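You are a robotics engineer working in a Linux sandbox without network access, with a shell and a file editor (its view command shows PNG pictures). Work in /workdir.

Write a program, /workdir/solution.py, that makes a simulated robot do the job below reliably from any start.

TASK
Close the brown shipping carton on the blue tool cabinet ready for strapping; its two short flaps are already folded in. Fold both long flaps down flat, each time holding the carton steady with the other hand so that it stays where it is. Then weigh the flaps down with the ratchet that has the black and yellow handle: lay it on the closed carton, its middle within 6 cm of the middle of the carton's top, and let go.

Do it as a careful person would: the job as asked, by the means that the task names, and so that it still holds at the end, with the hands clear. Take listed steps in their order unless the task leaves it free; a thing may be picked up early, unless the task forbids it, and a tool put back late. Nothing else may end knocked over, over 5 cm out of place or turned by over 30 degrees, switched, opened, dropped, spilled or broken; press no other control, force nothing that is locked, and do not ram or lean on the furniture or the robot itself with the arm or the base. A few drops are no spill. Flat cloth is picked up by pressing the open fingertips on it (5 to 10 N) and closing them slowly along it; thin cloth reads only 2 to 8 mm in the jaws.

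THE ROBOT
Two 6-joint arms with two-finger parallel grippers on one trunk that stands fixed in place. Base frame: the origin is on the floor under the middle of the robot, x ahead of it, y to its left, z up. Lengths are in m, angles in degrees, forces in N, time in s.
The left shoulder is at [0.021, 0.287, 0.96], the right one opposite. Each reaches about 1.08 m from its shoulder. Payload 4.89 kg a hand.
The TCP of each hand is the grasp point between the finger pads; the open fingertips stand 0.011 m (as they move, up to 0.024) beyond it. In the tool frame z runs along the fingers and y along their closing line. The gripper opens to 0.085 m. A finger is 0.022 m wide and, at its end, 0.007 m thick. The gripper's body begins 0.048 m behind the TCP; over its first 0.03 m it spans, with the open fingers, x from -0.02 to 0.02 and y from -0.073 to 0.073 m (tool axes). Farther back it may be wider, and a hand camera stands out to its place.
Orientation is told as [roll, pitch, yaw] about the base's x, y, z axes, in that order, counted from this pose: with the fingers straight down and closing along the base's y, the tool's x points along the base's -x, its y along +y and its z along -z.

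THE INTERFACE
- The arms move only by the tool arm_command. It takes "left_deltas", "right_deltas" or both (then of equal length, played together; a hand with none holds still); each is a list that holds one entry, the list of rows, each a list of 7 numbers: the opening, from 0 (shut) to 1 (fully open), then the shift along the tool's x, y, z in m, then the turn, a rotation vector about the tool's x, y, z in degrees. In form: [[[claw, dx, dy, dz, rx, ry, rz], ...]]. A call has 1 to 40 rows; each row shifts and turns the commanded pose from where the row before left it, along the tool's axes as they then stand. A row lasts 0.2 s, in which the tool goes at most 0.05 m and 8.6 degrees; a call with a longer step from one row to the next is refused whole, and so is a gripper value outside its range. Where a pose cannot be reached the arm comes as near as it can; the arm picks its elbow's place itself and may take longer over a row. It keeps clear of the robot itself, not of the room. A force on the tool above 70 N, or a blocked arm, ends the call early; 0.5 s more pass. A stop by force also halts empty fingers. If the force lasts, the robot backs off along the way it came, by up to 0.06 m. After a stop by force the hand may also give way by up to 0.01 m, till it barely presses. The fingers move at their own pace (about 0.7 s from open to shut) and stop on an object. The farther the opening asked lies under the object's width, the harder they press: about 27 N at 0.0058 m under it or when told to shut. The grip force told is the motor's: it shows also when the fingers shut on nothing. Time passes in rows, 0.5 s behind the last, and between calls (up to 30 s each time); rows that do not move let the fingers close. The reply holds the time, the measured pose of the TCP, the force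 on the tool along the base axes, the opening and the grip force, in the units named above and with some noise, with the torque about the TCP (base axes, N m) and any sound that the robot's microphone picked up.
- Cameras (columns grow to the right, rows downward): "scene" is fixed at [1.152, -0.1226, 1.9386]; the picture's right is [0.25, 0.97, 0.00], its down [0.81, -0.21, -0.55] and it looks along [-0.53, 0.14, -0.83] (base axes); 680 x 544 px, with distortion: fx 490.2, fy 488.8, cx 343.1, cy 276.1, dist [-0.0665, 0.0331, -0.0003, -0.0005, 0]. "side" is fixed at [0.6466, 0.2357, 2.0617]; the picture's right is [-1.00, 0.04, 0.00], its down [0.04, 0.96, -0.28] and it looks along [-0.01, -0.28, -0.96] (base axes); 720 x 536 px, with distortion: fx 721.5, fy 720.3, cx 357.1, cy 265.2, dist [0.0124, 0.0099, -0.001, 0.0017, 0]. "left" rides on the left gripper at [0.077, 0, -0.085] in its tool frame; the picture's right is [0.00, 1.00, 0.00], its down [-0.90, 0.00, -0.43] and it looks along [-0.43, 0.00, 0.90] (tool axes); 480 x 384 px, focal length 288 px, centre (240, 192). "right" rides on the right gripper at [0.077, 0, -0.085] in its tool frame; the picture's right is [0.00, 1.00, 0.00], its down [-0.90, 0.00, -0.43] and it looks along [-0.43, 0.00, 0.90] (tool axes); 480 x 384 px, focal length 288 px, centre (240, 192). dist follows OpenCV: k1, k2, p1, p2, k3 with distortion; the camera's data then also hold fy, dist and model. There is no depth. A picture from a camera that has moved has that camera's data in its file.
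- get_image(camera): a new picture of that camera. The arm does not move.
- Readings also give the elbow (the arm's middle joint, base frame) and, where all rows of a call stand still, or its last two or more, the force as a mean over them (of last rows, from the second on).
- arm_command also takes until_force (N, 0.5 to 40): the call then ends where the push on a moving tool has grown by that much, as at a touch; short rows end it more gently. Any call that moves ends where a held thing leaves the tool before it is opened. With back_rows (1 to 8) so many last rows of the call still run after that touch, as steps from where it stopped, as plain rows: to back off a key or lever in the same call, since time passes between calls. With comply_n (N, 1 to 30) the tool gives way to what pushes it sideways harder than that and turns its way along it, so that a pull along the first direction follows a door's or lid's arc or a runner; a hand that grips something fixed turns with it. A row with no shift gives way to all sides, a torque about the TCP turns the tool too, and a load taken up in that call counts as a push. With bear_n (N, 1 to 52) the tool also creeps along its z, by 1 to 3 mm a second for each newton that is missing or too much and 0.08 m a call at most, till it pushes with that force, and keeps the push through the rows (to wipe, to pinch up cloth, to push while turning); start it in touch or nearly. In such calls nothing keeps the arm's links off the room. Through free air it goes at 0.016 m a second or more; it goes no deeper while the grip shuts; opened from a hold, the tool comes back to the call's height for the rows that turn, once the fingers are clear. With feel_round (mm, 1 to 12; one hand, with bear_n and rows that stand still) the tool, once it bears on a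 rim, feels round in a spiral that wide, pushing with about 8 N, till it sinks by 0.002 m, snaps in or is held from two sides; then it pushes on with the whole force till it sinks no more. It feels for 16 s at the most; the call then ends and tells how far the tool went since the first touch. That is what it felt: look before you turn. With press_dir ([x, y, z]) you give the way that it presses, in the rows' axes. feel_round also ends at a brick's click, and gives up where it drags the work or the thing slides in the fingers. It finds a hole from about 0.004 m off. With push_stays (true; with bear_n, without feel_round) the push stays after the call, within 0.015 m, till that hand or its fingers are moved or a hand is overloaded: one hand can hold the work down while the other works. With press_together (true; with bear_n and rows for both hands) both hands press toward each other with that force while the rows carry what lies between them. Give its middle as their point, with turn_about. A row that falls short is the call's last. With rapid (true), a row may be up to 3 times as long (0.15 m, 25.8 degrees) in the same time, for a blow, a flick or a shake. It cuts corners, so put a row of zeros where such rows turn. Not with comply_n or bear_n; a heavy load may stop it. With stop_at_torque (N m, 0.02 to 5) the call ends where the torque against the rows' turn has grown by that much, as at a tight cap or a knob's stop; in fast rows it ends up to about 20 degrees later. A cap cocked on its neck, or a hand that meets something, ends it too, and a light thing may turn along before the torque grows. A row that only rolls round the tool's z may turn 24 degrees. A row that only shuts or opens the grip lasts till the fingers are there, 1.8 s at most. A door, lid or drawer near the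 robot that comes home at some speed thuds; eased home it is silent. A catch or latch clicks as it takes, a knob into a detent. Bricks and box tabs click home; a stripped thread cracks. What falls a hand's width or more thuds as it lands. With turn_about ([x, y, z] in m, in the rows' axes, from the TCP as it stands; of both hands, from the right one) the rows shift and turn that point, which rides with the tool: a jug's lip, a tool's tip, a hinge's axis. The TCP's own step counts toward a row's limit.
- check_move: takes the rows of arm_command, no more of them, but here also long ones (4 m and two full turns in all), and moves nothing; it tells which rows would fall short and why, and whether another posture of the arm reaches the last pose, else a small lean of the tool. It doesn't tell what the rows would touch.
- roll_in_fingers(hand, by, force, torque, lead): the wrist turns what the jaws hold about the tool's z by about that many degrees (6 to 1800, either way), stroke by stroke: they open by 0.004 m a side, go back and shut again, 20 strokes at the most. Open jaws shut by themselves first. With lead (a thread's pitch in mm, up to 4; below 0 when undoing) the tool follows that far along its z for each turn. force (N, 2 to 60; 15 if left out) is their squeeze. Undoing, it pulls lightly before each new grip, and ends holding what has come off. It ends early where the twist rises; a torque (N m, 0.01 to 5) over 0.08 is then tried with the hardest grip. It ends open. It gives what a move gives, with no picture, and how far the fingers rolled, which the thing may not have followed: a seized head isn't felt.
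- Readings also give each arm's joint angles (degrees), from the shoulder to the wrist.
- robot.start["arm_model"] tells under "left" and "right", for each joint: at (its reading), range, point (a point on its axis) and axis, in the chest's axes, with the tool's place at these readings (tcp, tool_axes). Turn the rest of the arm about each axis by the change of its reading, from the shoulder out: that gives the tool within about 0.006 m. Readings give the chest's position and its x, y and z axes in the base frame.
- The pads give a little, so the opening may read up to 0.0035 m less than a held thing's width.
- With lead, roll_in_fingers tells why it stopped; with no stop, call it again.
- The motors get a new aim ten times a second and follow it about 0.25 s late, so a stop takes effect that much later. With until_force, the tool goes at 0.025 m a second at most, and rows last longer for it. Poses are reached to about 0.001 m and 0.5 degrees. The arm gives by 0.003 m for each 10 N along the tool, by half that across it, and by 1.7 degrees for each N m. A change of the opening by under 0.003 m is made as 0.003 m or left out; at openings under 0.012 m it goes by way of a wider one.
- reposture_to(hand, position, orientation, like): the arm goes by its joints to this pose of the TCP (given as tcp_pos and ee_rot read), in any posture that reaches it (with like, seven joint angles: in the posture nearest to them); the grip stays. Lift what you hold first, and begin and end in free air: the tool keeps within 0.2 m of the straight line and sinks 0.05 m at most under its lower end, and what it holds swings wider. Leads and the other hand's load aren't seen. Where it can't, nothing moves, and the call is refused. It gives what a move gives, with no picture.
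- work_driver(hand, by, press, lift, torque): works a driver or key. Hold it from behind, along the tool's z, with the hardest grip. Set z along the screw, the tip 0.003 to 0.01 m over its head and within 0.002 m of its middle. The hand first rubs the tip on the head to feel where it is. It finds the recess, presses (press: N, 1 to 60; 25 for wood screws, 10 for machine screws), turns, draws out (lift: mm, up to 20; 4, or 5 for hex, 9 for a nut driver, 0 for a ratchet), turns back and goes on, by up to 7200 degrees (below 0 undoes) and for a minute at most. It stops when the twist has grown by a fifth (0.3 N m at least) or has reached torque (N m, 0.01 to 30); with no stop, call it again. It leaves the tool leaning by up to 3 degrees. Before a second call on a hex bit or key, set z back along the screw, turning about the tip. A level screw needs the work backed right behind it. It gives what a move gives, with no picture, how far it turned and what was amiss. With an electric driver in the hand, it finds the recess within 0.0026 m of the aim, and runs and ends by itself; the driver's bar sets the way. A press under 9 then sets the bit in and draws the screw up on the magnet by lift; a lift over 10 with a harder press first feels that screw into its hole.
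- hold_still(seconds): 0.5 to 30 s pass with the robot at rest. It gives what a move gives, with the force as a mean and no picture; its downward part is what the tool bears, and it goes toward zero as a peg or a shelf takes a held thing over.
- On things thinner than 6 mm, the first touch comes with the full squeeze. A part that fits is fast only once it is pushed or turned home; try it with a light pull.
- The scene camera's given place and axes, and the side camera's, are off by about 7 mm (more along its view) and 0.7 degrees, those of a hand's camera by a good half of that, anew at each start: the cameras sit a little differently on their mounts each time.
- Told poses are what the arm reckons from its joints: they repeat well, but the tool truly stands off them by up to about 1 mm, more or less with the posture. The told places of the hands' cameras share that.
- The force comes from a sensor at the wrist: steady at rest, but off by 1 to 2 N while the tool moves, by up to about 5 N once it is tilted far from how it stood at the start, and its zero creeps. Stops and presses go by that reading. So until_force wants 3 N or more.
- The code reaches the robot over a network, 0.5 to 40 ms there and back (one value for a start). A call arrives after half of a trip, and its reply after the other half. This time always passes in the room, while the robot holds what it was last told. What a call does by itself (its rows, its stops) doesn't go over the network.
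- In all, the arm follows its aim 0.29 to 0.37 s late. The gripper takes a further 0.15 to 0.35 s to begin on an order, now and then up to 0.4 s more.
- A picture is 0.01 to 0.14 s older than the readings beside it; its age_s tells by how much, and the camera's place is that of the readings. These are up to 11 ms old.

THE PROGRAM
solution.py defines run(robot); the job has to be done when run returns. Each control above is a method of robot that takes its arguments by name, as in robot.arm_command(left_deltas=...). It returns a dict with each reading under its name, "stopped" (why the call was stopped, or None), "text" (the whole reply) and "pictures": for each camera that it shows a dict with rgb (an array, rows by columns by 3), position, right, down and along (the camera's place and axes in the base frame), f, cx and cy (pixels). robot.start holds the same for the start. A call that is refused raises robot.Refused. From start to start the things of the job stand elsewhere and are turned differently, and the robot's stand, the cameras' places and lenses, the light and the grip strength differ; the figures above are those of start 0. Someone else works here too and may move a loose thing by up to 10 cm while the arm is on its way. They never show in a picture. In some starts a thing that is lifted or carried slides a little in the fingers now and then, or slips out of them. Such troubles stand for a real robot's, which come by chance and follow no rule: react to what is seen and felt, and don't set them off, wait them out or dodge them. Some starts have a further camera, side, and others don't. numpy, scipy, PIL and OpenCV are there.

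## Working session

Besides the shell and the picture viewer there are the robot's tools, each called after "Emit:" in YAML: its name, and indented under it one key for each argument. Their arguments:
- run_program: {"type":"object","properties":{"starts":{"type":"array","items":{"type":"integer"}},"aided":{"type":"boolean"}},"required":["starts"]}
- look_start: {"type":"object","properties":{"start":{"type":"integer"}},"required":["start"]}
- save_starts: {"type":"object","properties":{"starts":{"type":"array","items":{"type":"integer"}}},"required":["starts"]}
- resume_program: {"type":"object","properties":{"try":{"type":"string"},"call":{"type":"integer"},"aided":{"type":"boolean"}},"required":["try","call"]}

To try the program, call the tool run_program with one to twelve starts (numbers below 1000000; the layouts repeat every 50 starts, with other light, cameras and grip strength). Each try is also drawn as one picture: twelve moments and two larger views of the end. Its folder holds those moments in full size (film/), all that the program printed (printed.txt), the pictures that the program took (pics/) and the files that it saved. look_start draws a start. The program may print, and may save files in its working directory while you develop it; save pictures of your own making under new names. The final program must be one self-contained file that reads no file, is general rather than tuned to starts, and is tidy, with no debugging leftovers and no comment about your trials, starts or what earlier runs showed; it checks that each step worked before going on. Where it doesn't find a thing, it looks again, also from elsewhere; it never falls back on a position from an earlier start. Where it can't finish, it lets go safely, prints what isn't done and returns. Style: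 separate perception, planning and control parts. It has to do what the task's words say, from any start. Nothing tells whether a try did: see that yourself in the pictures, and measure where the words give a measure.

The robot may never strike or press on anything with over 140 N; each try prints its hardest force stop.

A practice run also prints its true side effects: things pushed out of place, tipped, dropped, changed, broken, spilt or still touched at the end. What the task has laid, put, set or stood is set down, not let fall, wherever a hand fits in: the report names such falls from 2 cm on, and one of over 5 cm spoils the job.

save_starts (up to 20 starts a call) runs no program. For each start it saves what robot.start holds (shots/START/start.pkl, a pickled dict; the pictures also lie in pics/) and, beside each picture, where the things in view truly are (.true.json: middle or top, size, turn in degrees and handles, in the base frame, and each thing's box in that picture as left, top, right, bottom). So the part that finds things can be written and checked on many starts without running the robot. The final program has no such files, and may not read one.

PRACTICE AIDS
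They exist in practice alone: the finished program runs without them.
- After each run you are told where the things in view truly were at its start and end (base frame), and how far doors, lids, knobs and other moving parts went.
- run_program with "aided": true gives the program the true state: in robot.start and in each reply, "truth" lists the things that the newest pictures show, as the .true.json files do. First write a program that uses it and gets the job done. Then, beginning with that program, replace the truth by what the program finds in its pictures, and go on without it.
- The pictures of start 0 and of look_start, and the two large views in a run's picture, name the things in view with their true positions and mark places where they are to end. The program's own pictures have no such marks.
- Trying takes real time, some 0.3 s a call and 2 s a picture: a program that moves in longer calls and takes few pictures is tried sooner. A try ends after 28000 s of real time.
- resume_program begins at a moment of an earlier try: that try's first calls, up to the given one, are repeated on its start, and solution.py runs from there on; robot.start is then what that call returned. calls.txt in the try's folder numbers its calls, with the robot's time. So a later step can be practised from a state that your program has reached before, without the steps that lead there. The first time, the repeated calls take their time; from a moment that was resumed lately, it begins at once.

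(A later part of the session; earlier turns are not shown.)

```bash
cd /workdir; cat > summ.py <<'E'
import pickle,json,glob,os,sys
import numpy as np
for i in sorted(int(x) for x in os.listdir('shots')):
    s=pickle.load(open(f'shots/{i}/start.pkl','rb'))
    th={}
    for f in glob.glob(f'shots/{i}/pics/*.true.json'):
        for t in json.load(open(f))['things']: th[t['name']]=t
    print(i,list(s['pictures']),s['left_tcp_pos'],s['right_tcp_pos'],s['chest position'], s['left_ee_rot'], 'scene',s['pictures']['scene']['position'],s['pictures']['scene']['rgb'].shape,s['pictures']['scene']['f'])
    for n,t in th.items():
        print('    ',n,{k:v for k,v in t.items() if k not in('name','box','moves','shut_open','tilt')})
E
python3 summ.py | head -150
```

```text
0 ['scene', 'right', 'left', 'side'] [0.3315, 0.2017, 1.3442] [0.3582, -0.149, 1.3442] [-0.0, -0.0, 0.9599] [0.0, 0.0, 0.0] scene [ 1.152  -0.1226  1.9386] (544, 680, 3) 490.2
     empty shipping carton {'centre': [0.8, 0.067, 1.051], 'size': [0.328, 0.228, 0.182], 'yaw': 0.0, 'foot_top_z': [0.96, 1.142]}
     empty shipping carton front flap {'centre': [0.8, -0.013, 1.192], 'handles': [[0.8, 0.016, 1.233]], 'axis': [1.0, 0.0, 0.0], 'pivot': [0.8, -0.045, 1.147], 'now': -35.2}
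     empty shipping carton back flap {'centre': [0.8, 0.147, 1.192], 'handles': [[0.8, 0.118, 1.233]], 'axis': [-1.0, 0.0, 0.0], 'pivot': [0.8, 0.179, 1.147], 'now': -35.2}
     ratchet {'centre': [0.895, -0.168, 0.976], 'size': [0.199, 0.034, 0.032], 'yaw': 84.0, 'foot_top_z': [0.96, 0.992], 'handles': [[0.89, -0.221, 0.972]]}
     empty shipping carton left flap {'centre': [0.694, 0.067, 1.142], 'handles': [[0.744, 0.067, 1.142]], 'axis': [0.0, -1.0, 0.0], 'pivot': [0.638, 0.067, 1.142], 'now': -90.0}
1 ['scene', 'right', 'left', 'side'] [0.3731, 0.1069, 1.3442] [0.3854, -0.2768, 1.344] [-0.0001, 0.0, 0.9601] [0.0, 0.0, 0.1] scene [ 0.7988 -0.4922  1.8676] (544, 680, 3) 527.9
     empty shipping carton {'centre': [0.63, -0.148, 1.051], 'size': [0.328, 0.228, 0.182], 'yaw': 93.0, 'foot_top_z': [0.96, 1.142]}
     empty shipping carton front flap {'centre': [0.71, -0.144, 1.192], 'handles': [[0.681, -0.145, 1.233]], 'axis': [-0.05, 1.0, 0.0], 'pivot': [0.742, -0.142, 1.147], 'now': -35.2}
     empty shipping carton back flap {'centre': [0.55, -0.152, 1.192], 'handles': [[0.579, -0.15, 1.233]], 'axis': [0.05, -1.0, 0.0], 'pivot': [0.518, -0.153, 1.147], 'now': -35.2}
     ratchet {'centre': [0.544, 0.142, 0.976], 'size': [0.199, 0.034, 0.032], 'yaw': 4.0, 'foot_top_z': [0.96, 0.992], 'handles': [[0.491, 0.139, 0.972]]}
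     empty shipping carton left flap {'centre': [0.635, -0.254, 1.142], 'handles': [[0.633, -0.204, 1.142]], 'axis': [1.0, 0.05, 0.0], 'pivot': [0.638, -0.31, 1.142], 'now': -90.0}
     empty shipping carton right flap {'centre': [0.625, -0.042, 1.142], 'handles': [[0.627, -0.092, 1.142]], 'axis': [-1.0, -0.05, 0.0], 'pivot': [0.622, 0.014, 1.142], 'now': -90.0}
     aluminium block {'centre': [0.627, -0.088, 1.016], 'size': [0.13, 0.07, 0.1], 'yaw': 3.0, 'foot_top_z': [0.966, 1.066]}
2 ['scene', 'right', 'left', 'side'] [0.3826, 0.0631, 1.3786] [0.3644, -0.3034, 1.3441] [-0.0, -0.0, 0.9601] [-0.1, 0.0, 0.0] scene [ 1.2818 -0.2515  1.6999] (544, 680, 3) 582.0
     empty shipping carton {'centre': [0.711, -0.199, 1.051], 'size': [0.328, 0.228, 0.182], 'yaw': -180.0, 'foot_top_z': [0.96, 1.142]}
     empty shipping carton front flap {'centre': [0.71, -0.119, 1.192], 'handles': [[0.711, -0.148, 1.233]], 'axis': [-1.0, -0.01, 0.0], 'pivot': [0.71, -0.087, 1.147], 'now': -35.2}
     empty shipping carton back flap {'centre': [0.712, -0.279, 1.192], 'handles': [[0.711, -0.25, 1.233]], 'axis': [1.0, 0.01, 0.0], 'pivot': [0.712, -0.311, 1.147], 'now': -35.2}
     ratchet {'centre': [0.603, 0.223, 0.976], 'size': [0.199, 0.034, 0.032], 'yaw': 27.0, 'foot_top_z': [0.96, 0.992], 'handles': [[0.556, 0.199, 0.972]]}
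     empty shipping carton right flap {'centre': [0.605, -0.2, 1.142], 'handles': [[0.655, -0.199, 1.142]], 'axis': [0.01, -1.0, 0.0], 'pivot': [0.549, -0.2, 1.142], 'now': -90.0}
     aluminium block {'centre': [0.651, -0.2, 1.016], 'size': [0.13, 0.07, 0.1], 'yaw': 91.0, 'foot_top_z': [0.966, 1.066]}
3 ['scene', 'right', 'left', 'side'] [0.3871, -0.0062, 1.344] [0.3337, -0.3376, 1.3437] [0.0001, -0.0001, 0.96] [0.1, -0.1, -0.4] scene [ 1.1797 -0.1684  1.7531] (544, 680, 3) 617.4
     empty shipping carton {'centre': [0.606, -0.239, 1.051], 'size': [0.328, 0.228, 0.182], 'yaw': -4.0, 'foot_top_z': [0.96, 1.142]}
     empty shipping carton front flap {'centre': [0.6, -0.319, 1.192], 'handles': [[0.602, -0.29, 1.233]], 'axis': [1.0, -0.07, 0.0], 'pivot': [0.598, -0.351, 1.147], 'now': -35.2}
     empty shipping carton back flap {'centre': [0.612, -0.159, 1.192], 'handles': [[0.61, -0.188, 1.233]], 'axis': [-1.0, 0.07, 0.0], 'pivot': [0.614, -0.127, 1.147], 'now': -35.2}
     ratchet {'centre': [0.556, 0.13, 0.976], 'size': [0.199, 0.034, 0.032], 'yaw': -157.0, 'foot_top_z': [0.96, 0.992], 'handles': [[0.605, 0.151, 0.972]]}
     empty shipping carton left flap {'centre': [0.5, -0.231, 1.142], 'handles': [[0.55, -0.235, 1.142]], 'axis': [-0.07, -1.0, 0.0], 'pivot': [0.444, -0.227, 1.142], 'now': -90.0}
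     aluminium block {'centre': [0.546, -0.235, 1.016], 'size': [0.13, 0.07, 0.1], 'yaw': -94.0, 'foot_top_z': [0.966, 1.066]}
     empty shipping carton right flap {'centre': [0.712, -0.247, 1.142], 'handles': [[0.662, -0.243, 1.142]], 'axis': [0.07, 1.0, 0.0], 'pivot': [0.768, -0.251, 1.142], 'now': -90.0}
4 ['scene', 'right', 'left', 'side'] [0.3843, 0.0558, 1.3743] [0.3671, -0.3012, 1.3442] [-0.0002, 0.0, 0.9602] [0.0, 0.0, 0.0] scene [ 0.7022 -0.6134  1.8291] (544, 680, 3) 536.4
     empty shipping carton {'centre': [0.573, -0.196, 1.051], 'size': [0.328, 0.228, 0.182], 'yaw': 99.0, 'foot_top_z': [0.96, 1.142]}
     empty shipping carton front flap {'centre': [0.652, -0.184, 1.192], 'handles': [[0.624, -0.188, 1.233]], 'axis': [-0.15, 0.99, 0.0], 'pivot': [0.684, -0.179, 1.147], 'now': -35.2}
     empty shipping carton back flap {'centre': [0.494, -0.208, 1.192], 'handles': [[0.522, -0.204, 1.233]], 'axis': [0.15, -0.99, 0.0], 'pivot': [0.462, -0.213, 1.147], 'now': -35.2}
     ratchet {'centre': [0.647, 0.119, 0.976], 'size': [0.199, 0.034, 0.032], 'yaw': 50.0, 'foot_top_z': [0.96, 0.992], 'handles': [[0.613, 0.078, 0.972]]}
     empty shipping carton left flap {'centre': [0.589, -0.301, 1.142], 'handles': [[0.581, -0.251, 1.142]], 'axis': [0.99, 0.15, 0.0], 'pivot': [0.598, -0.356, 1.142], 'now': -90.0}
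     empty shipping carton right flap {'centre': [0.557, -0.091, 1.142], 'handles': [[0.565, -0.141, 1.142]], 'axis': [-0.99, -0.15, 0.0], 'pivot': [0.548, -0.036, 1.142], 'now': -90.0}
     aluminium block {'centre': [0.564, -0.137, 1.016], 'size': [0.13, 0.07, 0.1], 'yaw': 9.0, 'foot_top_z': [0.966, 1.066]}
5 ['scene', 'right', 'left', 'side'] [0.3768, 0.0928, 1.3436] [0.3413, -0.1845, 1.3438] [0.0001, 0.0001, 0.9601] [0.0, 0.1, 0.1] scene [0.9293 0.4815 1.7404] (544, 680, 3) 603.0
     empty shipping carton {'centre': [0.668, -0.163, 1.051], 'size': [0.328, 0.228, 0.182], 'yaw': -96.0, 'foot_top_z': [0.96, 1.142]}
     empty shipping carton front flap {'centre': [0.588, -0.154, 1.192], 'handles': [[0.617, -0.157, 1.233]], 'axis': [-0.11, -0.99, 0.0], 'pivot': [0.557, -0.151, 1.147], 'now': -35.2}
     empty shipping carton back flap {'centre': [0.748, -0.171, 1.192], 'handles': [[0.719, -0.168, 1.233]], 'axis': [0.11, 0.99, 0.0], 'pivot': [0.779, -0.175, 1.147], 'now': -35.2}
     ratchet {'centre': [0.529, 0.141, 0.976], 'size': [0.199, 0.034, 0.032], 'yaw': 34.0, 'foot_top_z': [0.96, 0.992], 'handles': [[0.485, 0.111, 0.972]]}
     empty shipping carton right flap {'centre': [0.657, -0.268, 1.142], 'handles': [[0.662, -0.218, 1.142]], 'axis': [0.99, -0.11, 0.0], 'pivot': [0.651, -0.324, 1.142], 'now': -90.0}
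     empty shipping carton left flap {'centre': [0.679, -0.057, 1.142], 'handles': [[0.674, -0.107, 1.142]], 'axis': [-0.99, 0.11, 0.0], 'pivot': [0.685, -0.002, 1.142], 'now': -90.0}
6 ['scene', 'right', 'left', 'side'] [0.3161, 0.2247, 1.3441] [0.3727, -0.1077, 1.344] [0.0, 0.0, 0.9601] [0.0, 0.0, 0.1] scene [1.2099 0.1047 1.7334] (544, 680, 3) 603.1
     empty shipping carton {'centre': [0.6, 0.145, 1.051], 'size': [0.328, 0.228, 0.182], 'yaw': 0.0, 'foot_top_z': [0.96, 1.142]}
     empty shipping carton front flap {'centre': [0.6, 0.065, 1.192], 'handles': [[0.6, 0.093, 1.233]], 'axis': [1.0, 0.0, 0.0], 'pivot': [0.6, 0.033, 1.147], 'now': -35.2}
     empty shipping carton back flap {'centre': [0.6, 0.225, 1.192], 'handles': [[0.6, 0.196, 1.233]], 'axis': [-1.0, 0.0, 0.0], 'pivot': [0.6, 0.257, 1.147], 'now': -35.2}
     ratchet {'centre': [0.736, -0.124, 0.976], 'size': [0.199, 0.034, 0.032], 'yaw': -90.0, 'foot_top_z': [0.96, 0.992], 'handles': [[0.736, -0.071, 0.972]]}
     empty shipping carton left flap {'centre': [0.494, 0.145, 1.142], 'handles': [[0.544, 0.145, 1.142]], 'axis': [0.0, -1.0, 0.0], 'pivot': [0.438, 0.145, 1.142], 'now': -90.0}
     spanner {'centre': [0.45, -0.105, 0.964], 'size': [0.174, 0.03, 0.009], 'yaw': -90.0, 'foot_top_z': [0.958, 0.969], 'handles': [[0.449, -0.106, 0.964]]}
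     aluminium block {'centre': [0.54, 0.145, 1.016], 'size': [0.13, 0.07, 0.1], 'yaw': -90.0, 'foot_top_z': [0.966, 1.066]}
     empty shipping carton right flap {'centre': [0.706, 0.145, 1.142], 'handles': [[0.656, 0.145, 1.142]], 'axis': [0.0, 1.0, 0.0], 'pivot': [0.762, 0.145, 1.142], 'now': -90.0}
7 ['scene', 'right', 'left', 'side'] [0.3877, 0.0136, 1.3839] [0.3423, -0.3269, 1.3705] [-0.0001, 0.0, 0.9601] [0.3, 0.1, -0.1] scene [ 0.7266 -0.6089  1.8778] (544, 680, 3) 532.2
     empty shipping carton {'centre': [0.572, -0.262, 1.051], 'size': [0.328, 0.228, 0.182], 'yaw': -89.0, 'foot_top_z': [0.96, 1.142]}
     empty shipping carton front flap {'centre': [0.492, -0.263, 1.192], 'handles': [[0.521, -0.262, 1.233]], 'axis': [0.01, -1.0, 0.0], 'pivot': [0.46, -0.263, 1.147], 'now': -35.2}
     empty shipping carton back flap {'centre': [0.652, -0.261, 1.192], 'handles': [[0.624, -0.261, 1.233]], 'axis': [-0.01, 1.0, 0.0], 'pivot': [0.684, -0.261, 1.147], 'now': -35.2}
     ratchet {'centre': [0.604, 0.119, 0.976], 'size': [0.199, 0.034, 0.032], 'yaw': -4.0, 'foot_top_z': [0.96, 0.992], 'handles': [[0.551, 0.123, 0.972]]}
     empty shipping carton right flap {'centre': [0.573, -0.368, 1.142], 'handles': [[0.573, -0.318, 1.142]], 'axis': [1.0, 0.01, 0.0], 'pivot': [0.574, -0.424, 1.142], 'now': -90.0}
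     empty shipping carton left flap {'centre': [0.571, -0.156, 1.142], 'handles': [[0.572, -0.206, 1.142]], 'axis': [-1.0, -0.01, 0.0], 'pivot': [0.571, -0.1, 1.142], 'now': -90.0}
     aluminium block {'centre': [0.572, -0.202, 1.016], 'size': [0.13, 0.07, 0.1], 'yaw': -179.0, 'foot_top_z': [0.966, 1.066]}
8 ['scene', 'right', 'left', 'side'] [0.3879, 0.0055, 1.3437] [0.3559, -0.3134, 1.3894] [-0.0, 0.0, 0.9602] [0.0, 0.0, 0.0] scene [ 0.9449 -0.4311  1.8374] (544, 680, 3) 512.9
     empty shipping carton {'centre': [0.591, -0.244, 1.051], 'size': [0.328, 0.228, 0.182], 'yaw': 179.0, 'foot_top_z': [0.96, 1.142]}
     empty shipping carton front flap {'centre': [0.592, -0.164, 1.192], 'handles': [[0.592, -0.193, 1.233]], 'axis': [-1.0, 0.01, 0.0], 'pivot': [0.593, -0.132, 1.147], 'now': -35.2}
     empty shipping carton back flap {'centre': [0.59, -0.324, 1.192], 'handles': [[0.59, -0.295, 1.233]], 'axis': [1.0, -0.01, 0.0], 'pivot': [0.589, -0.356, 1.147], 'now': -35.2}
     ratchet {'centre': [0.499, -0.01, 0.976], 'size': [0.199, 0.034, 0.032], 'yaw': 85.0, 'foot_top_z': [0.96, 0.992], 'handles': [[0.494, -0.063, 0.972]]}
     empty shipping carton right flap {'centre': [0.485, -0.243, 1.142], 'handles': [[0.535, -0.243, 1.142]], 'axis': [-0.01, -1.0, 0.0], 'pivot': [0.429, -0.242, 1.142], 'now': -90.0}
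     aluminium block {'centre': [0.531, -0.243, 1.016], 'size': [0.13, 0.07, 0.1], 'yaw': 89.0, 'foot_top_z': [0.966, 1.066]}
     empty shipping carton left flap {'centre': [0.697, -0.245, 1.142], 'handles': [[0.647, -0.245, 1.142]], 'axis': [0.01, 1.0, 0.0], 'pivot': [0.753, -0.246, 1.142], 'now': -90.0}
9 ['scene', 'right', 'left', 'side'] [0.3882, 0.0044, 1.3442] [0.3696, -0.297, 1.3437] [-0.0001, -0.0001, 0.9599] [0.0, 0.0, 0.0] scene [0.6666 0.4206 1.8479] (544, 680, 3) 501.5
     empty shipping carton {'centre': [0.605, -0.219, 1.051], 'size': [0.328, 0.228, 0.182], 'yaw': -86.0, 'foot_top_z': [0.96, 1.142]}
     empty shipping carton front flap {'centre': [0.525, -0.224, 1.192], 'handles': [[0.554, -0.223, 1.233]], 'axis': [0.07, -1.0, 0.0], 'pivot': [0.493, -0.227, 1.147], 'now': -35.2}
     empty shipping carton back flap {'centre': [0.685, -0.214, 1.192], 'handles': [[0.656, -0.215, 1.233]], 'axis': [-0.07, 1.0, 0.0], 'pivot': [0.717, -0.211, 1.147], 'now': -35.2}
     ratchet {'centre': [0.545, 0.095, 0.976], 'size': [0.199, 0.034, 0.032], 'yaw': -69.0, 'foot_top_z': [0.96, 0.992], 'handles': [[0.526, 0.144, 0.972]]}
     empty shipping carton left flap {'centre': [0.598, -0.113, 1.142], 'handles': [[0.601, -0.163, 1.142]], 'axis': [-1.0, -0.07, 0.0], 'pivot': [0.594, -0.057, 1.142], 'now': -90.0}
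     empty shipping carton right flap {'centre': [0.612, -0.325, 1.142], 'handles': [[0.609, -0.275, 1.142]], 'axis': [1.0, 0.07, 0.0], 'pivot': [0.616, -0.381, 1.142], 'now': -90.0}
     aluminium block {'centre': [0.601, -0.159, 1.016], 'size': [0.13, 0.07, 0.1], 'yaw': -176.0, 'foot_top_z': [0.966, 1.066]}
10 ['scene', 'right', 'left', 'side'] [0.3869, 0.026, 1.3435] [0.3239, -0.3466, 1.3439] [-0.0, 0.0001, 0.96] [0.0, 0.1, 0.0] scene [1.1621 0.1569 1.7899] (544, 680, 3) 583.6
     empty shipping carton {'centre': [0.637, -0.263, 1.051], 'size': [0.328, 0.228, 0.182], 'yaw': -157.0, 'foot_top_z': [0.96, 1.142]}
     empty shipping carton front flap {'centre': [0.605, -0.189, 1.192], 'handles': [[0.616, -0.215, 1.233]], 'axis': [-0.92, -0.39, 0.0], 'pivot': [0.592, -0.16, 1.147], 'now': -35.2}
     empty shipping carton back flap {'centre': [0.668, -0.336, 1.192], 'handles': [[0.657, -0.31, 1.233]], 'axis': [0.92, 0.39, 0.0], 'pivot': [0.681, -0.366, 1.147], 'now': -35.5}
     ratchet {'centre': [0.605, 0.132, 0.976], 'size': [0.199, 0.034, 0.032], 'yaw': 28.0, 'foot_top_z': [0.96, 0.992], 'handles': [[0.558, 0.107, 0.972]]}
     empty shipping carton right flap {'centre': [0.539, -0.305, 1.142], 'handles': [[0.585, -0.285, 1.142]], 'axis': [0.39, -0.92, 0.0], 'pivot': [0.488, -0.327, 1.142], 'now': -90.0}
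     aluminium block {'centre': [0.581, -0.288, 1.016], 'size': [0.13, 0.07, 0.1], 'yaw': 113.0, 'foot_top_z': [0.966, 1.066]}
11 ['scene', 'right', 'left', 'side'] [0.3838, 0.0573, 1.3444] [0.357, -0.3115, 1.3688] [0.0, -0.0001, 0.9601] [0.0, -0.1, 0.2] scene [ 1.1407 -0.2984  1.75  ] (544, 680, 3) 568.2
     empty shipping carton {'centre': [0.605, -0.188, 1.051], 'size': [0.328, 0.228, 0.182], 'yaw': 2.0, 'foot_top_z': [0.96, 1.142]}
     empty shipping carton front flap {'centre': [0.608, -0.268, 1.192], 'handles': [[0.607, -0.239, 1.233]], 'axis': [1.0, 0.04, 0.0], 'pivot': [0.61, -0.3, 1.147], 'now': -35.2}
     empty shipping carton back flap {'centre': [0.602, -0.108, 1.192], 'handles': [[0.603, -0.136, 1.233]], 'axis': [-1.0, -0.04, 0.0], 'pivot': [0.601, -0.076, 1.147], 'now': -35.2}
     ratchet {'centre': [0.569, 0.173, 0.976], 'size': [0.199, 0.034, 0.032], 'yaw': -52.0, 'foot_top_z': [0.96, 0.992], 'handles': [[0.536, 0.215, 0.972]]}
     empty shipping carton left flap {'centre': [0.499, -0.192, 1.142], 'handles': [[0.549, -0.19, 1.142]], 'axis': [0.04, -1.0, 0.0], 'pivot': [0.443, -0.194, 1.142], 'now': -90.0}
     aluminium block {'centre': [0.545, -0.19, 1.016], 'size': [0.13, 0.07, 0.1], 'yaw': -88.0, 'foot_top_z': [0.966, 1.066]}
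     empty shipping carton right flap {'centre': [0.711, -0.183, 1.142], 'handles': [[0.661, -0.185, 1.142]], 'axis': [-0.04, 1.0, 0.0], 'pivot': [0.767, -0.181, 1.142], 'now': -90.0}
12 ['scene', 'right', 'left', 'side'] [0.3731, 0.293, 1.3834] [0.3728, -0.1056, 1.3433] [0.0002, -0.0001, 0.9599] [0.1, -0.1, 0.0] scene [1.405  0.143  2.0742] (544, 680, 3) 678.9
     empty shipping carton {'centre': [0.6, 0.148, 1.051], 'size': [0.328, 0.228, 0.182], 'yaw': 0.0, 'foot_top_z': [0.96, 1.142]}
     empty shipping carton front flap {'centre': [0.6, 0.068, 1.192], 'handles': [[0.6, 0.097, 1.233]], 'axis': [1.0, 0.0, 0.0], 'pivot': [0.6, 0.036, 1.147], 'now': -35.2}
     empty shipping carton back flap {'centre': [0.6, 0.228, 1.192], 'handles': [[0.6, 0.199, 1.233]], 'axis': [-1.0, 0.0, 0.0], 'pivot': [0.6, 0.26, 1.147], 'now': -35.2}
     ratchet {'centre': [0.65, -0.198, 0.976], 'size': [0.199, 0.034, 0.032], 'yaw': -140.0, 'foot_top_z': [0.96, 0.992], 'handles': [[0.691, -0.164, 0.972]]}
     empty shipping carton left flap {'centre': [0.494, 0.148, 1.142], 'handles': [[0.544, 0.148, 1.142]], 'axis': [0.0, -1.0, 0.0], 'pivot': [0.438, 0.148, 1.142], 'now': -90.0}
     spanner {'centre': [0.45, -0.102, 0.964], 'size': [0.174, 0.03, 0.009], 'yaw': -90.0, 'foot_top_z': [0.958, 0.969], 'handles': [[0.449, -0.103, 0.964]]}
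     aluminium block {'centre': [0.54, 0.148, 1.016], 'size': [0.13, 0.07, 0.1], 'yaw': -90.0, 'foot_top_z': [0.966, 1.066]}
     empty shipping carton right flap {'centre': [0.706, 0.148, 1.142], 'handles': [[0.656, 0.148, 1.142]], 'axis': [0.0, 1.0, 0.0], 'pivot': [0.762, 0.148, 1.142], 'now': -90.0}
13 ['scene', 'right', 'left', 'side'] [0.3757, 0.0969, 1.3447] [0.318, -0.2219, 1.3444] [0.0002, 0.0001, 0.96] [0.0, 0.0, 0.0] scene [ 0.7546 -0.5083  1.8722] (544, 680, 3) 511.5
     empty shipping carton {'centre': [0.654, -0.166, 1.051], 'size': [0.328, 0.228, 0.182], 'yaw': 89.0, 'foot_top_z': [0.96, 1.142]}
     empty shipping carton front flap {'centre': [0.734, -0.167, 1.192], 'handles': [[0.705, -0.167, 1.233]], 'axis': [0.02, 1.0, 0.0], 'pivot': [0.766, -0.168, 1.147], 'now': -35.2}
     empty shipping carton back flap {'centre': [0.574, -0.165, 1.192], 'handles': [[0.603, -0.165, 1.233]], 'axis': [-0.02, -1.0, 0.0], 'pivot': [0.542, -0.164, 1.147], 'now': -35.2}
     ratchet {'centre': [0.668, 0.136, 0.976], 'size': [0.199, 0.034, 0.032], 'yaw': 117.0, 'foot_top_z': [0.96, 0.992], 'handles': [[0.692, 0.089, 0.972]]}
     empty shipping carton right flap {'centre': [0.656, -0.06, 1.142], 'handles': [[0.655, -0.11, 1.142]], 'axis': [-1.0, 0.02, 0.0], 'pivot': [0.657, -0.004, 1.142], 'now': -90.0}
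     empty shipping carton left flap {'centre': [0.652, -0.272, 1.142], 'handles': [[0.653, -0.222, 1.142]], 'axis': [1.0, -0.02, 0.0], 'pivot': [0.651, -0.328, 1.142], 'now': -90.0}
14 ['scene', 'right', 'left', 'side'] [0.3772, 0.0903, 1.3443] [0.3602, -0.3083, 1.3925] [0.0, 0.0, 0.9601] [0.0, -0.1, -0.1] scene [ 1.0855 -0.0643  1.8483] (544, 680, 3) 606.7
     empty shipping carton {'centre': [0.65, -0.175, 1.051], 'size': [0.328, 0.228, 0.182], 'yaw': 180.0, 'foot_top_z': [0.96, 1.142]}
     empty shipping carton front flap {'centre': [0.65, -0.095, 1.192], 'handles': [[0.65, -0.124, 1.233]], 'axis': [-1.0, 0.0, 0.0], 'pivot': [0.65, -0.063, 1.147], 'now': -35.2}
     empty shipping carton back flap {'centre': [0.65, -0.255, 1.192], 'handles': [[0.65, -0.226, 1.233]], 'axis': [1.0, 0.0, 0.0], 'pivot': [0.65, -0.287, 1.147], 'now': -35.2}
     ratchet {'centre': [0.569, 0.085, 0.976], 'size': [0.199, 0.034, 0.032], 'yaw': 13.0, 'foot_top_z': [0.96, 0.992], 'handles': [[0.517, 0.073, 0.972]]}
     empty shipping carton right flap {'centre': [0.544, -0.175, 1.142], 'handles': [[0.594, -0.175, 1.142]], 'axis': [0.0, -1.0, 0.0], 'pivot': [0.488, -0.175, 1.142], 'now': -90.0}
15 ['scene', 'right', 'left', 'side'] [0.3833, 0.0623, 1.3445] [0.3082, -0.2359, 1.3985] [-0.0, 0.0, 0.9599] [0.0, -0.1, 0.0] scene [ 0.666  -0.6364  1.7562] (544, 680, 3) 584.2
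     empty shipping carton {'centre': [0.623, -0.153, 1.051], 'size': [0.328, 0.228, 0.182], 'yaw': 90.0, 'foot_top_z': [0.96, 1.142]}
     empty shipping carton front flap {'centre': [0.703, -0.154, 1.192], 'handles': [[0.674, -0.153, 1.233]], 'axis': [0.01, 1.0, 0.0], 'pivot': [0.735, -0.154, 1.147], 'now': -35.2}
     empty shipping carton back flap {'centre': [0.543, -0.152, 1.192], 'handles': [[0.572, -0.153, 1.233]], 'axis': [-0.01, -1.0, 0.0], 'pivot': [0.511, -0.152, 1.147], 'now': -35.2}
     ratchet {'centre': [0.601, 0.186, 0.976], 'size': [0.199, 0.034, 0.032], 'yaw': 43.0, 'foot_top_z': [0.96, 0.992], 'handles': [[0.562, 0.15, 0.972]]}
     empty shipping carton right flap {'centre': [0.624, -0.047, 1.142], 'handles': [[0.623, -0.097, 1.142]], 'axis': [-1.0, 0.01, 0.0], 'pivot': [0.624, 0.009, 1.142], 'now': -90.0}
     empty shipping carton left flap {'centre': [0.622, -0.259, 1.142], 'handles': [[0.623, -0.209, 1.142]], 'axis': [1.0, -0.01, 0.0], 'pivot': [0.622, -0.315, 1.142], 'now': -90.0}
     aluminium block {'centre': [0.623, -0.093, 1.016], 'size': [0.13, 0.07, 0.1], 'yaw': 0.0, 'foot_top_z': [0.966, 1.066]}
16 ['scene', 'right', 'left', 'side'] [0.3835, 0.0573, 1.344] [0.3474, -0.3229, 1.3441] [0.0002, 0.0, 0.9598] [0.0, -0.1, 0.0] scene [ 0.788  -0.6251  1.8328] (544, 680, 3) 501.1
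     empty shipping carton {'centre': [0.656, -0.216, 1.051], 'size': [0.328, 0.228, 0.182], 'yaw': -79.0, 'foot_top_z': [0.96, 1.142]}
     empty shipping carton front flap {'centre': [0.578, -0.231, 1.192], 'handles': [[0.606, -0.226, 1.233]], 'axis': [0.19, -0.98, 0.0], 'pivot': [0.546, -0.237, 1.147], 'now': -35.2}
     empty shipping carton back flap {'centre': [0.735, -0.2, 1.192], 'handles': [[0.707, -0.206, 1.233]], 'axis': [-0.19, 0.98, 0.0], 'pivot': [0.766, -0.194, 1.147], 'now': -35.2}
     ratchet {'centre': [0.642, 0.111, 0.976], 'size': [0.199, 0.034, 0.032], 'yaw': 97.0, 'foot_top_z': [0.96, 0.992], 'handles': [[0.649, 0.059, 0.972]]}
     empty shipping carton left flap {'centre': [0.636, -0.112, 1.142], 'handles': [[0.645, -0.161, 1.142]], 'axis': [-0.98, -0.19, 0.0], 'pivot': [0.625, -0.057, 1.142], 'now': -90.0}
     empty shipping carton right flap {'centre': [0.676, -0.32, 1.142], 'handles': [[0.667, -0.271, 1.142]], 'axis': [0.98, 0.19, 0.0], 'pivot': [0.687, -0.375, 1.142], 'now': -90.0}
17 ['scene', 'right', 'left', 'side'] [0.3558, 0.1541, 1.3442] [0.3731, -0.1064, 1.3443] [-0.0001, -0.0001, 0.9601] [-0.1, 0.1, -0.1] scene [1.1227 0.2164 1.8865] (544, 680, 3) 576.1
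     empty shipping carton {'centre': [0.8, 0.117, 1.051], 'size': [0.328, 0.228, 0.182], 'yaw': 0.0, 'foot_top_z': [0.96, 1.142]}
     empty shipping carton front flap {'centre': [0.8, 0.037, 1.192], 'handles': [[0.8, 0.066, 1.233]], 'axis': [1.0, 0.0, 0.0], 'pivot': [0.8, 0.005, 1.147], 'now': -35.3}
     empty shipping carton back flap {'centre': [0.8, 0.197, 1.192], 'handles': [[0.8, 0.168, 1.233]], 'axis': [-1.0, 0.0, 0.0], 'pivot': [0.8, 0.229, 1.147], 'now': -35.5}
     ratchet {'centre': [0.777, -0.229, 0.976], 'size': [0.199, 0.034, 0.032], 'yaw': 69.0, 'foot_top_z': [0.96, 0.992], 'handles': [[0.758, -0.279, 0.972]]}
     empty shipping carton left flap {'centre': [0.694, 0.117, 1.142], 'handles': [[0.744, 0.117, 1.142]], 'axis': [0.0, -1.0, 0.0], 'pivot': [0.638, 0.117, 1.142], 'now': -90.0}
18 ['scene', 'right', 'left', 'side'] [0.3878, 0.0062, 1.3781] [0.3383, -0.3328, 1.3438] [-0.0, -0.0001, 0.96] [0.0, 0.0, 0.0] scene [0.7363 0.5788 2.1244] (544, 680, 3) 678.9
     empty shipping carton {'centre': [0.665, -0.251, 1.051], 'size': [0.328, 0.228, 0.182], 'yaw': -81.0, 'foot_top_z': [0.96, 1.142]}
     empty shipping carton front flap {'centre': [0.586, -0.264, 1.192], 'handles': [[0.615, -0.26, 1.233]], 'axis': [0.16, -0.99, 0.0], 'pivot': [0.555, -0.269, 1.147], 'now': -35.3}
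     empty shipping carton back flap {'centre': [0.744, -0.239, 1.193], 'handles': [[0.716, -0.243, 1.233]], 'axis': [-0.16, 0.99, 0.0], 'pivot': [0.776, -0.233, 1.147], 'now': -35.1}
     ratchet {'centre': [0.542, 0.033, 0.976], 'size': [0.199, 0.034, 0.032], 'yaw': -137.0, 'foot_top_z': [0.96, 0.992], 'handles': [[0.58, 0.069, 0.972]]}
     empty shipping carton left flap {'centre': [0.648, -0.147, 1.142], 'handles': [[0.656, -0.196, 1.142]], 'axis': [-0.99, -0.16, 0.0], 'pivot': [0.639, -0.092, 1.142], 'now': -90.0}
     empty shipping carton right flap {'centre': [0.682, -0.356, 1.142], 'handles': [[0.674, -0.307, 1.142]], 'axis': [0.99, 0.16, 0.0], 'pivot': [0.691, -0.411, 1.142], 'now': -90.0}
19 ['scene', 'right', 'left', 'side'] [0.3738, 0.103, 1.3962] [0.3363, -0.1944, 1.3719] [-0.0002, -0.0001, 0.9602] [0.0, 0.0, 0.0] scene [ 0.7737 -0.495   1.8912] (544, 680, 3) 484.9
     empty shipping carton {'centre': [0.665, -0.155, 1.051], 'size': [0.328, 0.228, 0.182], 'yaw': -91.0, 'foot_top_z': [0.96, 1.142]}
     empty shipping carton front flap {'centre': [0.585, -0.153, 1.192], 'handles': [[0.614, -0.154, 1.233]], 'axis': [-0.02, -1.0, 0.0], 'pivot': [0.553, -0.152, 1.147], 'now': -35.2}
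     empty shipping carton back flap {'centre': [0.745, -0.157, 1.192], 'handles': [[0.716, -0.156, 1.233]], 'axis': [0.02, 1.0, 0.0], 'pivot': [0.777, -0.158, 1.147], 'now': -35.2}
     ratchet {'centre': [0.517, 0.157, 0.976], 'size': [0.199, 0.034, 0.032], 'yaw': 45.0, 'foot_top_z': [0.96, 0.992], 'handles': [[0.48, 0.119, 0.972]]}
     empty shipping carton right flap {'centre': [0.663, -0.261, 1.142], 'handles': [[0.664, -0.211, 1.142]], 'axis': [1.0, -0.02, 0.0], 'pivot': [0.661, -0.317, 1.142], 'now': -90.0}
     empty shipping carton left flap {'centre': [0.667, -0.049, 1.142], 'handles': [[0.666, -0.099, 1.142]], 'axis': [-1.0, 0.02, 0.0], 'pivot': [0.669, 0.007, 1.142], 'now': -90.0}
20 ['scene', 'right', 'left', 'side'] [0.3621, 0.1394, 1.3838] [0.3415, -0.1857, 1.3742] [-0.0, 0.0001, 0.96] [0.0, -0.1, 0.0] scene [0.698  0.4906 1.8334] (544, 680, 3) 556.8Traceback (most recent call last):
  File "/workdir/summ.py", line 10, in <module>
    print('    ',n,{k:v for k,v in t.items() if k not in('name','box','moves','shut_open','tilt')})
    ~~~~~^^^^^^^^^^^^^^^^^^^^^^^^^^^^^^^^^^^^^^^^^^^^^^^^^^^^^^^^^^^^^^^^^^^^^^^^^^^^^^^^^^^^^^^^^^
BrokenPipeError: [Errno 32] Broken pipe
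```

```bash
cd /workdir; cat > summ.py <<'E'
import pickle,json,glob,os,sys
import numpy as np
for i in sorted(int(x) for x in os.listdir('shots')):
    s=pickle.load(open(f'shots/{i}/start.pkl','rb'))
    th={}
    for f in glob.glob(f'shots/{i}/pics/*.true.json'):
        for t in json.load(open(f))['things']: th[t['name']]=t
    c=th['empty shipping carton']; r=th.get('ratchet',{})
    print(i,'side' in s['pictures'],'C',c['centre'],c['yaw'],'R',r.get('centre'),r.get('yaw'),[n for n in th if 'carton' not in n and n not in('ratchet','aluminium block')], c['size']==[0.328, 0.228, 0.182])
E
python3 summ.py
cat > mont.py <<'E'
import sys,pickle,cv2,numpy as np
cam=sys.argv[1]; ids=[int(x) for x in sys.argv[3:]]
ims=[]
for i in ids:
    s=pickle.load(open(f'shots/{i}/start.pkl','rb'))
    im=cv2.resize(s['pictures'][cam]['rgb'][:,:,::-1],(480,384),interpolation=cv2.INTER_AREA).copy()
    cv2.putText(im,str(i),(5,20),0,0.7,(0,255,255),2); ims.append(im)
while len(ims)%4: ims.append(ims[0]*0)
cv2.imwrite(sys.argv[2],np.vstack([np.hstack(ims[k:k+4]) for k in range(0,len(ims),4)]))
E
mkdir -p v; python3 mont.py scene v/m1.png 1 2 3 4 5 6 7 8 9 10 11 12
```

```text
0 True C [0.8, 0.067, 1.051] 0.0 R [0.895, -0.168, 0.976] 84.0 [] True
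1 True C [0.63, -0.148, 1.051] 93.0 R [0.544, 0.142, 0.976] 4.0 [] True
2 True C [0.711, -0.199, 1.051] -180.0 R [0.603, 0.223, 0.976] 27.0 [] True
3 True C [0.606, -0.239, 1.051] -4.0 R [0.556, 0.13, 0.976] -157.0 [] True
4 True C [0.573, -0.196, 1.051] 99.0 R [0.647, 0.119, 0.976] 50.0 [] True
5 True C [0.668, -0.163, 1.051] -96.0 R [0.529, 0.141, 0.976] 34.0 [] True
6 True C [0.6, 0.145, 1.051] 0.0 R [0.736, -0.124, 0.976] -90.0 ['spanner'] True
7 True C [0.572, -0.262, 1.051] -89.0 R [0.604, 0.119, 0.976] -4.0 [] True
8 True C [0.591, -0.244, 1.051] 179.0 R [0.499, -0.01, 0.976] 85.0 [] True
9 True C [0.605, -0.219, 1.051] -86.0 R [0.545, 0.095, 0.976] -69.0 [] True
10 True C [0.637, -0.263, 1.051] -157.0 R [0.605, 0.132, 0.976] 28.0 [] True
11 True C [0.605, -0.188, 1.051] 2.0 R [0.569, 0.173, 0.976] -52.0 [] True
12 True C [0.6, 0.148, 1.051] 0.0 R [0.65, -0.198, 0.976] -140.0 ['spanner'] True
13 True C [0.654, -0.166, 1.051] 89.0 R [0.668, 0.136, 0.976] 117.0 [] True
14 True C [0.65, -0.175, 1.051] 180.0 R [0.569, 0.085, 0.976] 13.0 [] True
15 True C [0.623, -0.153, 1.051] 90.0 R [0.601, 0.186, 0.976] 43.0 [] True
16 True C [0.656, -0.216, 1.051] -79.0 R [0.642, 0.111, 0.976] 97.0 [] True
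17 True C [0.8, 0.117, 1.051] 0.0 R [0.777, -0.229, 0.976] 69.0 [] True
18 True C [0.665, -0.251, 1.051] -81.0 R [0.542, 0.033, 0.976] -137.0 [] True
19 True C [0.665, -0.155, 1.051] -91.0 R [0.517, 0.157, 0.976] 45.0 [] True
20 True C [0.636, -0.115, 1.051] -79.0 R [0.558, 0.17, 0.976] 151.0 [] True
21 True C [0.609, -0.159, 1.051] -102.0 R [0.554, 0.174, 0.976] -137.0 [] True
22 True C [0.598, -0.272, 1.051] 17.0 R [0.587, -0.003, 0.976] -63.0 [] True
23 True C [0.72, -0.158, 1.051] -87.0 R [0.637, 0.189, 0.976] -36.0 [] True
24 True C [0.752, -0.156, 1.051] -88.0 R [0.65, 0.222, 0.976] 12.0 [] True
25 True C [0.663, -0.166, 1.051] -175.0 R [0.652, 0.178, 0.976] -58.0 [] True
26 True C [0.544, -0.155, 1.051] 82.0 R [0.506, 0.12, 0.976] 39.0 [] True
27 True C [0.848, 0.058, 1.051] -166.0 R [0.884, -0.152, 0.976] 175.0 [] True
28 True C [0.6, 0.109, 1.051] 0.0 R [0.682, -0.122, 0.976] -84.0 ['spanner'] True
29 True C [0.658, -0.131, 1.051] 80.0 R [0.65, 0.135, 0.976] 154.0 [] True
30 True C [0.85, 0.088, 1.051] 0.0 R [0.889, -0.172, 0.976] 76.0 [] True
31 True C [0.64, -0.135, 1.051] -96.0 R [0.675, 0.207, 0.976] 160.0 [] True
32 True C [0.673, -0.168, 1.051] -8.0 R [0.489, 0.161, 0.976] -46.0 [] True
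33 True C [0.665, 0.152, 1.051] 176.0 R [0.69, -0.16, 0.976] -128.0 ['spanner'] True
34 True C [0.65, -0.313, 1.051] -180.0 R [0.594, 0.144, 0.976] -1.0 [] True
35 True C [0.693, 0.131, 1.051] -166.0 R [0.745, -0.198, 0.976] 108.0 ['spanner'] True
36 True C [0.67, -0.27, 1.051] -2.0 R [0.597, 0.089, 0.976] 125.0 [] True
37 True C [0.7, -0.225, 1.051] 180.0 R [0.652, 0.168, 0.976] -135.0 [] True
38 True C [0.699, -0.146, 1.051] -157.0 R [0.528, 0.194, 0.976] -51.0 [] True
39 True C [0.612, -0.041, 1.051] -92.0 R [0.63, 0.19, 0.976] -172.0 [] True
```

View /workdir/v/m1.png

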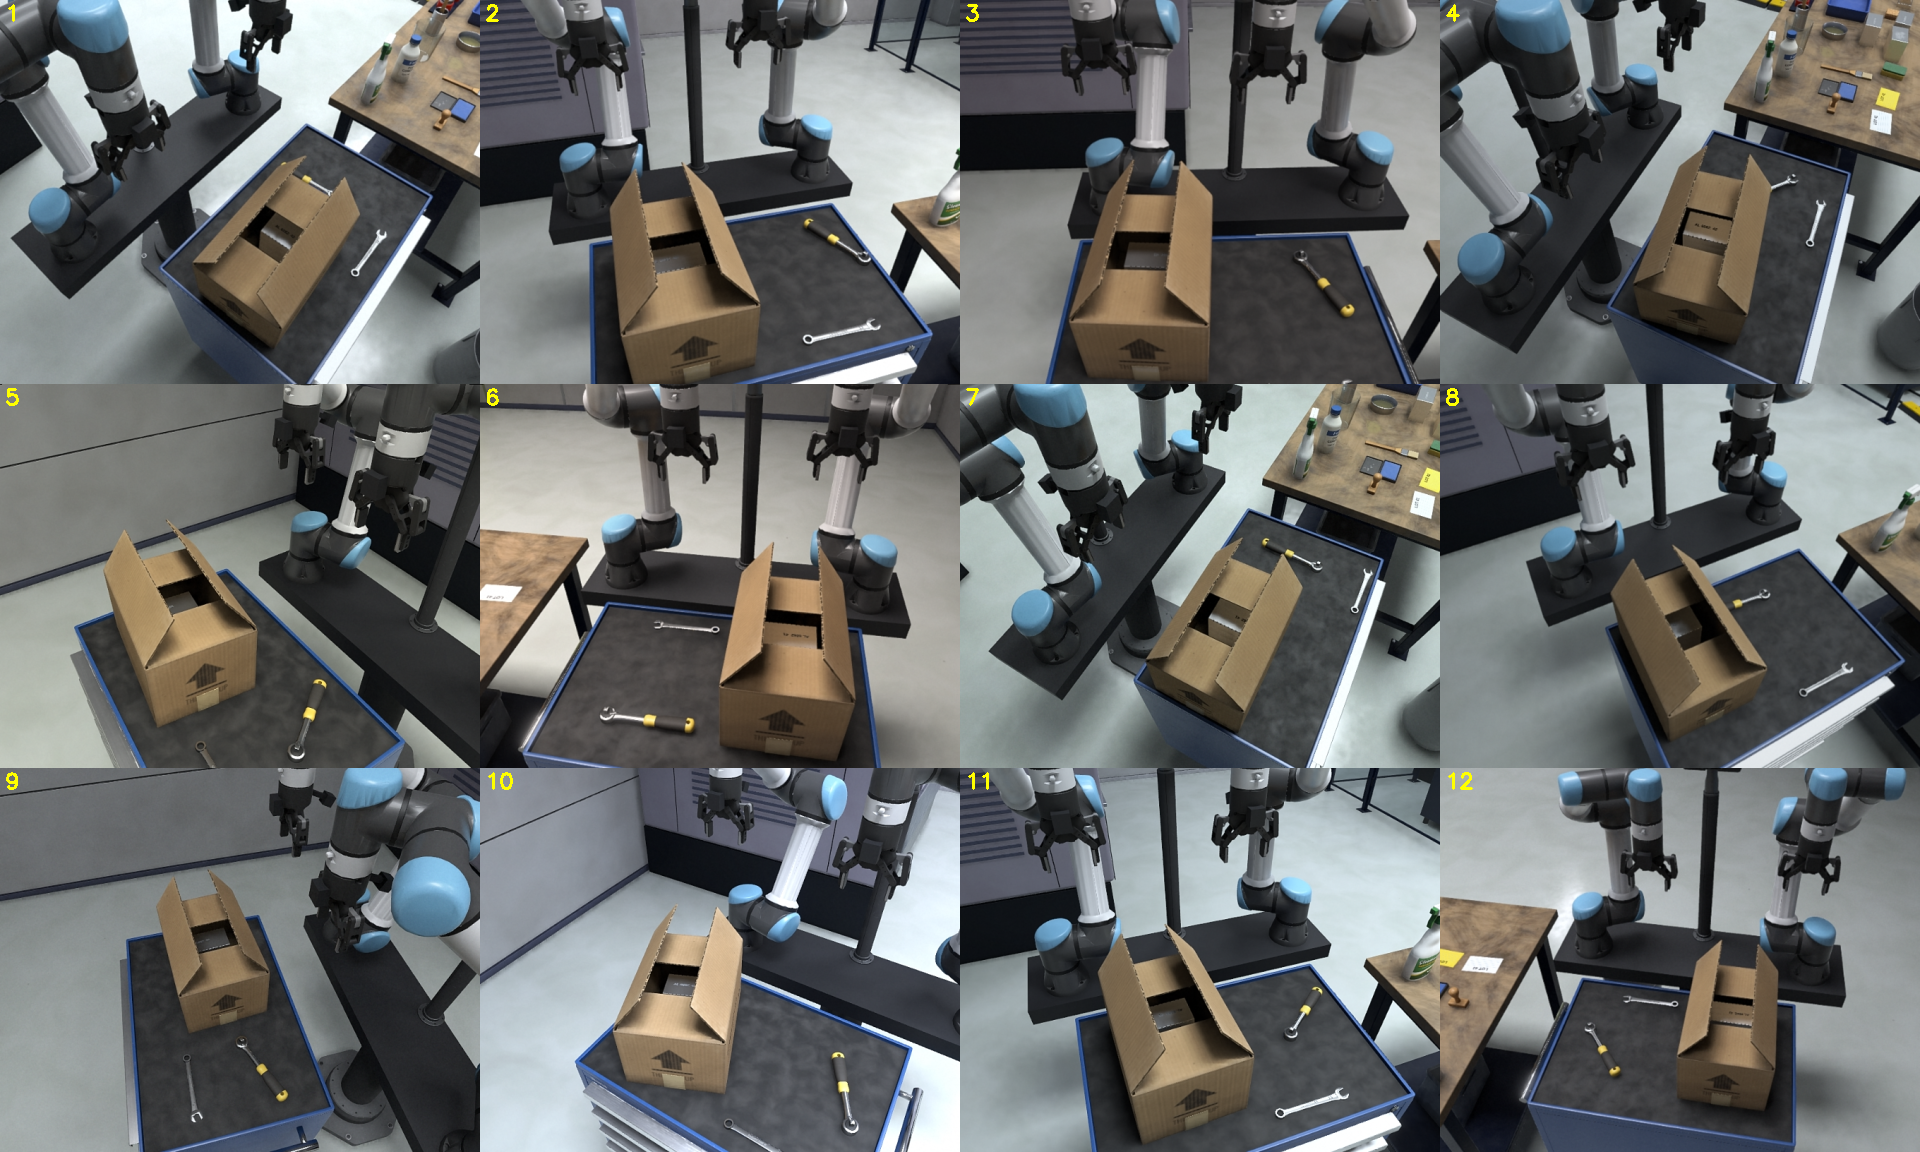

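```bash
cd /workdir; cat > exp_common.py <<'E'
import numpy as np, math
from scipy.spatial.transform import Rotation as Rot
R0=np.diag([-1.,1,-1])
class B:
    def __init__(s,robot):
        s.r=robot; s.last=robot.start; s.cmd={}; s.g={'left':1.,'right':1.}
        for h in s.g: s.sync(h)
    def sync(s,h):
        s.cmd[h]=(np.array(s.last[h+'_tcp_pos']),Rot.from_euler('xyz',s.last[h+'_ee_rot'],degrees=True).as_matrix()@R0)
    def go(s,h,pts,step=0.04,g=None,**kw):
        if g is not None: s.g[h]=g
        p,R=s.cmd[h]; rows=[]
        for q,Q in pts:
            q=np.array(q,float)
            rv=Rot.from_matrix(R.T@Q).as_rotvec()
            n=max(1,int(math.ceil(max(np.linalg.norm(q-p)/step,np.degrees(np.linalg.norm(rv))/8))))
            d=(q-p)/n
            for i in range(n):
                rows.append([s.g[h]]+list(R.T@d)+list(np.degrees(rv/n)))
                R=R@Rot.from_rotvec(rv/n).as_matrix(); p=p+d
        s.cmd[h]=(p,R)
        for k in range(0,len(rows),40):
            s.last=s.r.arm_command(**{h+'_deltas':[[[float(x) for x in r] for r in rows[k:k+40]]]},**kw)
            if s.last['stopped']:
                print('stopped',s.last['stopped']); s.sync(h); break
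        return s.last
    def show(s,h,tag=''):
        l=s.last; print(tag,h,l['time_s'],l[h+'_tcp_pos'],l[h+'_ee_rot'],'F',l[h+'_ft_force'],'T',l[h+'_ft_torque'],l[h+'_gripper_width'],l[h+'_grip_force'],'cmd',np.round(s.cmd[h][0],4))
    def truth(s,look=True):
        r=s.r.get_image(camera='side') if look else s.last
        t=r['truth']; t=t['things'] if isinstance(t,dict) else t
        return {x['name'].replace('empty shipping ',''):x for x in t}
    def flaps(s,tag=''):
        t=s.truth(); print(tag,{k:v.get('now',v['centre']) for k,v in t.items()})
def ori(r,p,y): return Rot.from_euler('xyz',[r,p,y],degrees=True).as_matrix()@R0
E
cat exp_common.py > solution.py; cat >> solution.py <<'E'
def run(robot):
    b=B(robot); print(list(robot.start.keys())); print(type(robot.start['truth']))
    def pt(el,r=0.08): 
        a=math.radians(el); return [0.55,0.257-r*math.cos(a)+0.002*math.sin(a)+0.007*(el>0),1.147+r*math.sin(a)+0.002+0.024]
    R=ori(0,0,0)
    r=b.go('left',[([0.55,0.225,1.34],R)],g=0.); print(r['text'], list(r['pictures']))
    b.go('left',[(np.array(pt(55))+[0,0.015,0.01],R)]); b.show('left')
    for el in (50,40,30,20,10,3):
        b.go('left',[(pt(el),R)],step=0.01); b.last=robot.hold_still(seconds=0.6); b.show('left',el); b.flaps()
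    b.go('left',[(np.array(pt(0))-[0,0,0.01],R)],step=0.002,until_force=6); b.show('left','down'); b.last=robot.hold_still(seconds=0.6); b.show('left'); b.flaps()
    robot.get_image(camera='left'); robot.get_image(camera='scene')
    b.go('left',[(pt(20),R),(pt(40),R),(np.array(pt(55))+[0,0.015,0.03],R)],step=0.02); b.flaps('rel')
    robot.hold_still(seconds=10); b.flaps('10s')
    b.go('left',[(pt(55),R),(pt(40),R),(pt(20),R),(pt(3),R)],step=0.01)
    b.go('left',[(np.array(pt(0))-[0,0,0.02],R)],step=0.002,until_force=20); b.show('left','down'); b.last=robot.hold_still(seconds=20); b.show('left'); b.flaps()
    b.go('left',[(pt(20),R),(pt(40),R),(np.array(pt(55))+[0,0.015,0.03],R)],step=0.02); b.flaps('rel')
    robot.hold_still(seconds=10); b.flaps('10s')
    b.go('left',[([0.45,0.3,1.4],R)])
    # ratchet
    Rr=ori(0,0,90)
    b.go('right',[([0.736,-0.11,1.15],Rr)],g=0.6); b.last=robot.hold_still(seconds=1); b.show('right'); robot.get_image(camera='right')
    b.go('right',[([0.736,-0.11,0.987],Rr)],step=0.02); b.show('right')
    b.go('right',[([0.736,-0.11,0.987],Rr)],g=0.); b.show('right')
    b.go('right',[([0.736,-0.11,1.05],Rr)],step=0.02); b.last=robot.hold_still(seconds=1); b.show('right'); robot.get_image(camera='right'); b.flaps(); print(b.truth().get('ratchet'))
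    b.go('right',[([0.736,-0.11,0.987],Rr)],step=0.02); b.go('right',[([0.736,-0.11,0.987],Rr)],g=0.6); b.go('right',[([0.736,-0.11,1.2],Rr)])
    print(robot.check_move(right_deltas=[[[0.6,0,-0.3,0,0,0,0]]]))
    print(robot.check_move(right_deltas=[[[0.6,0,0.1,0,0,0,0]]]))
E
```

```text
(no output)
```

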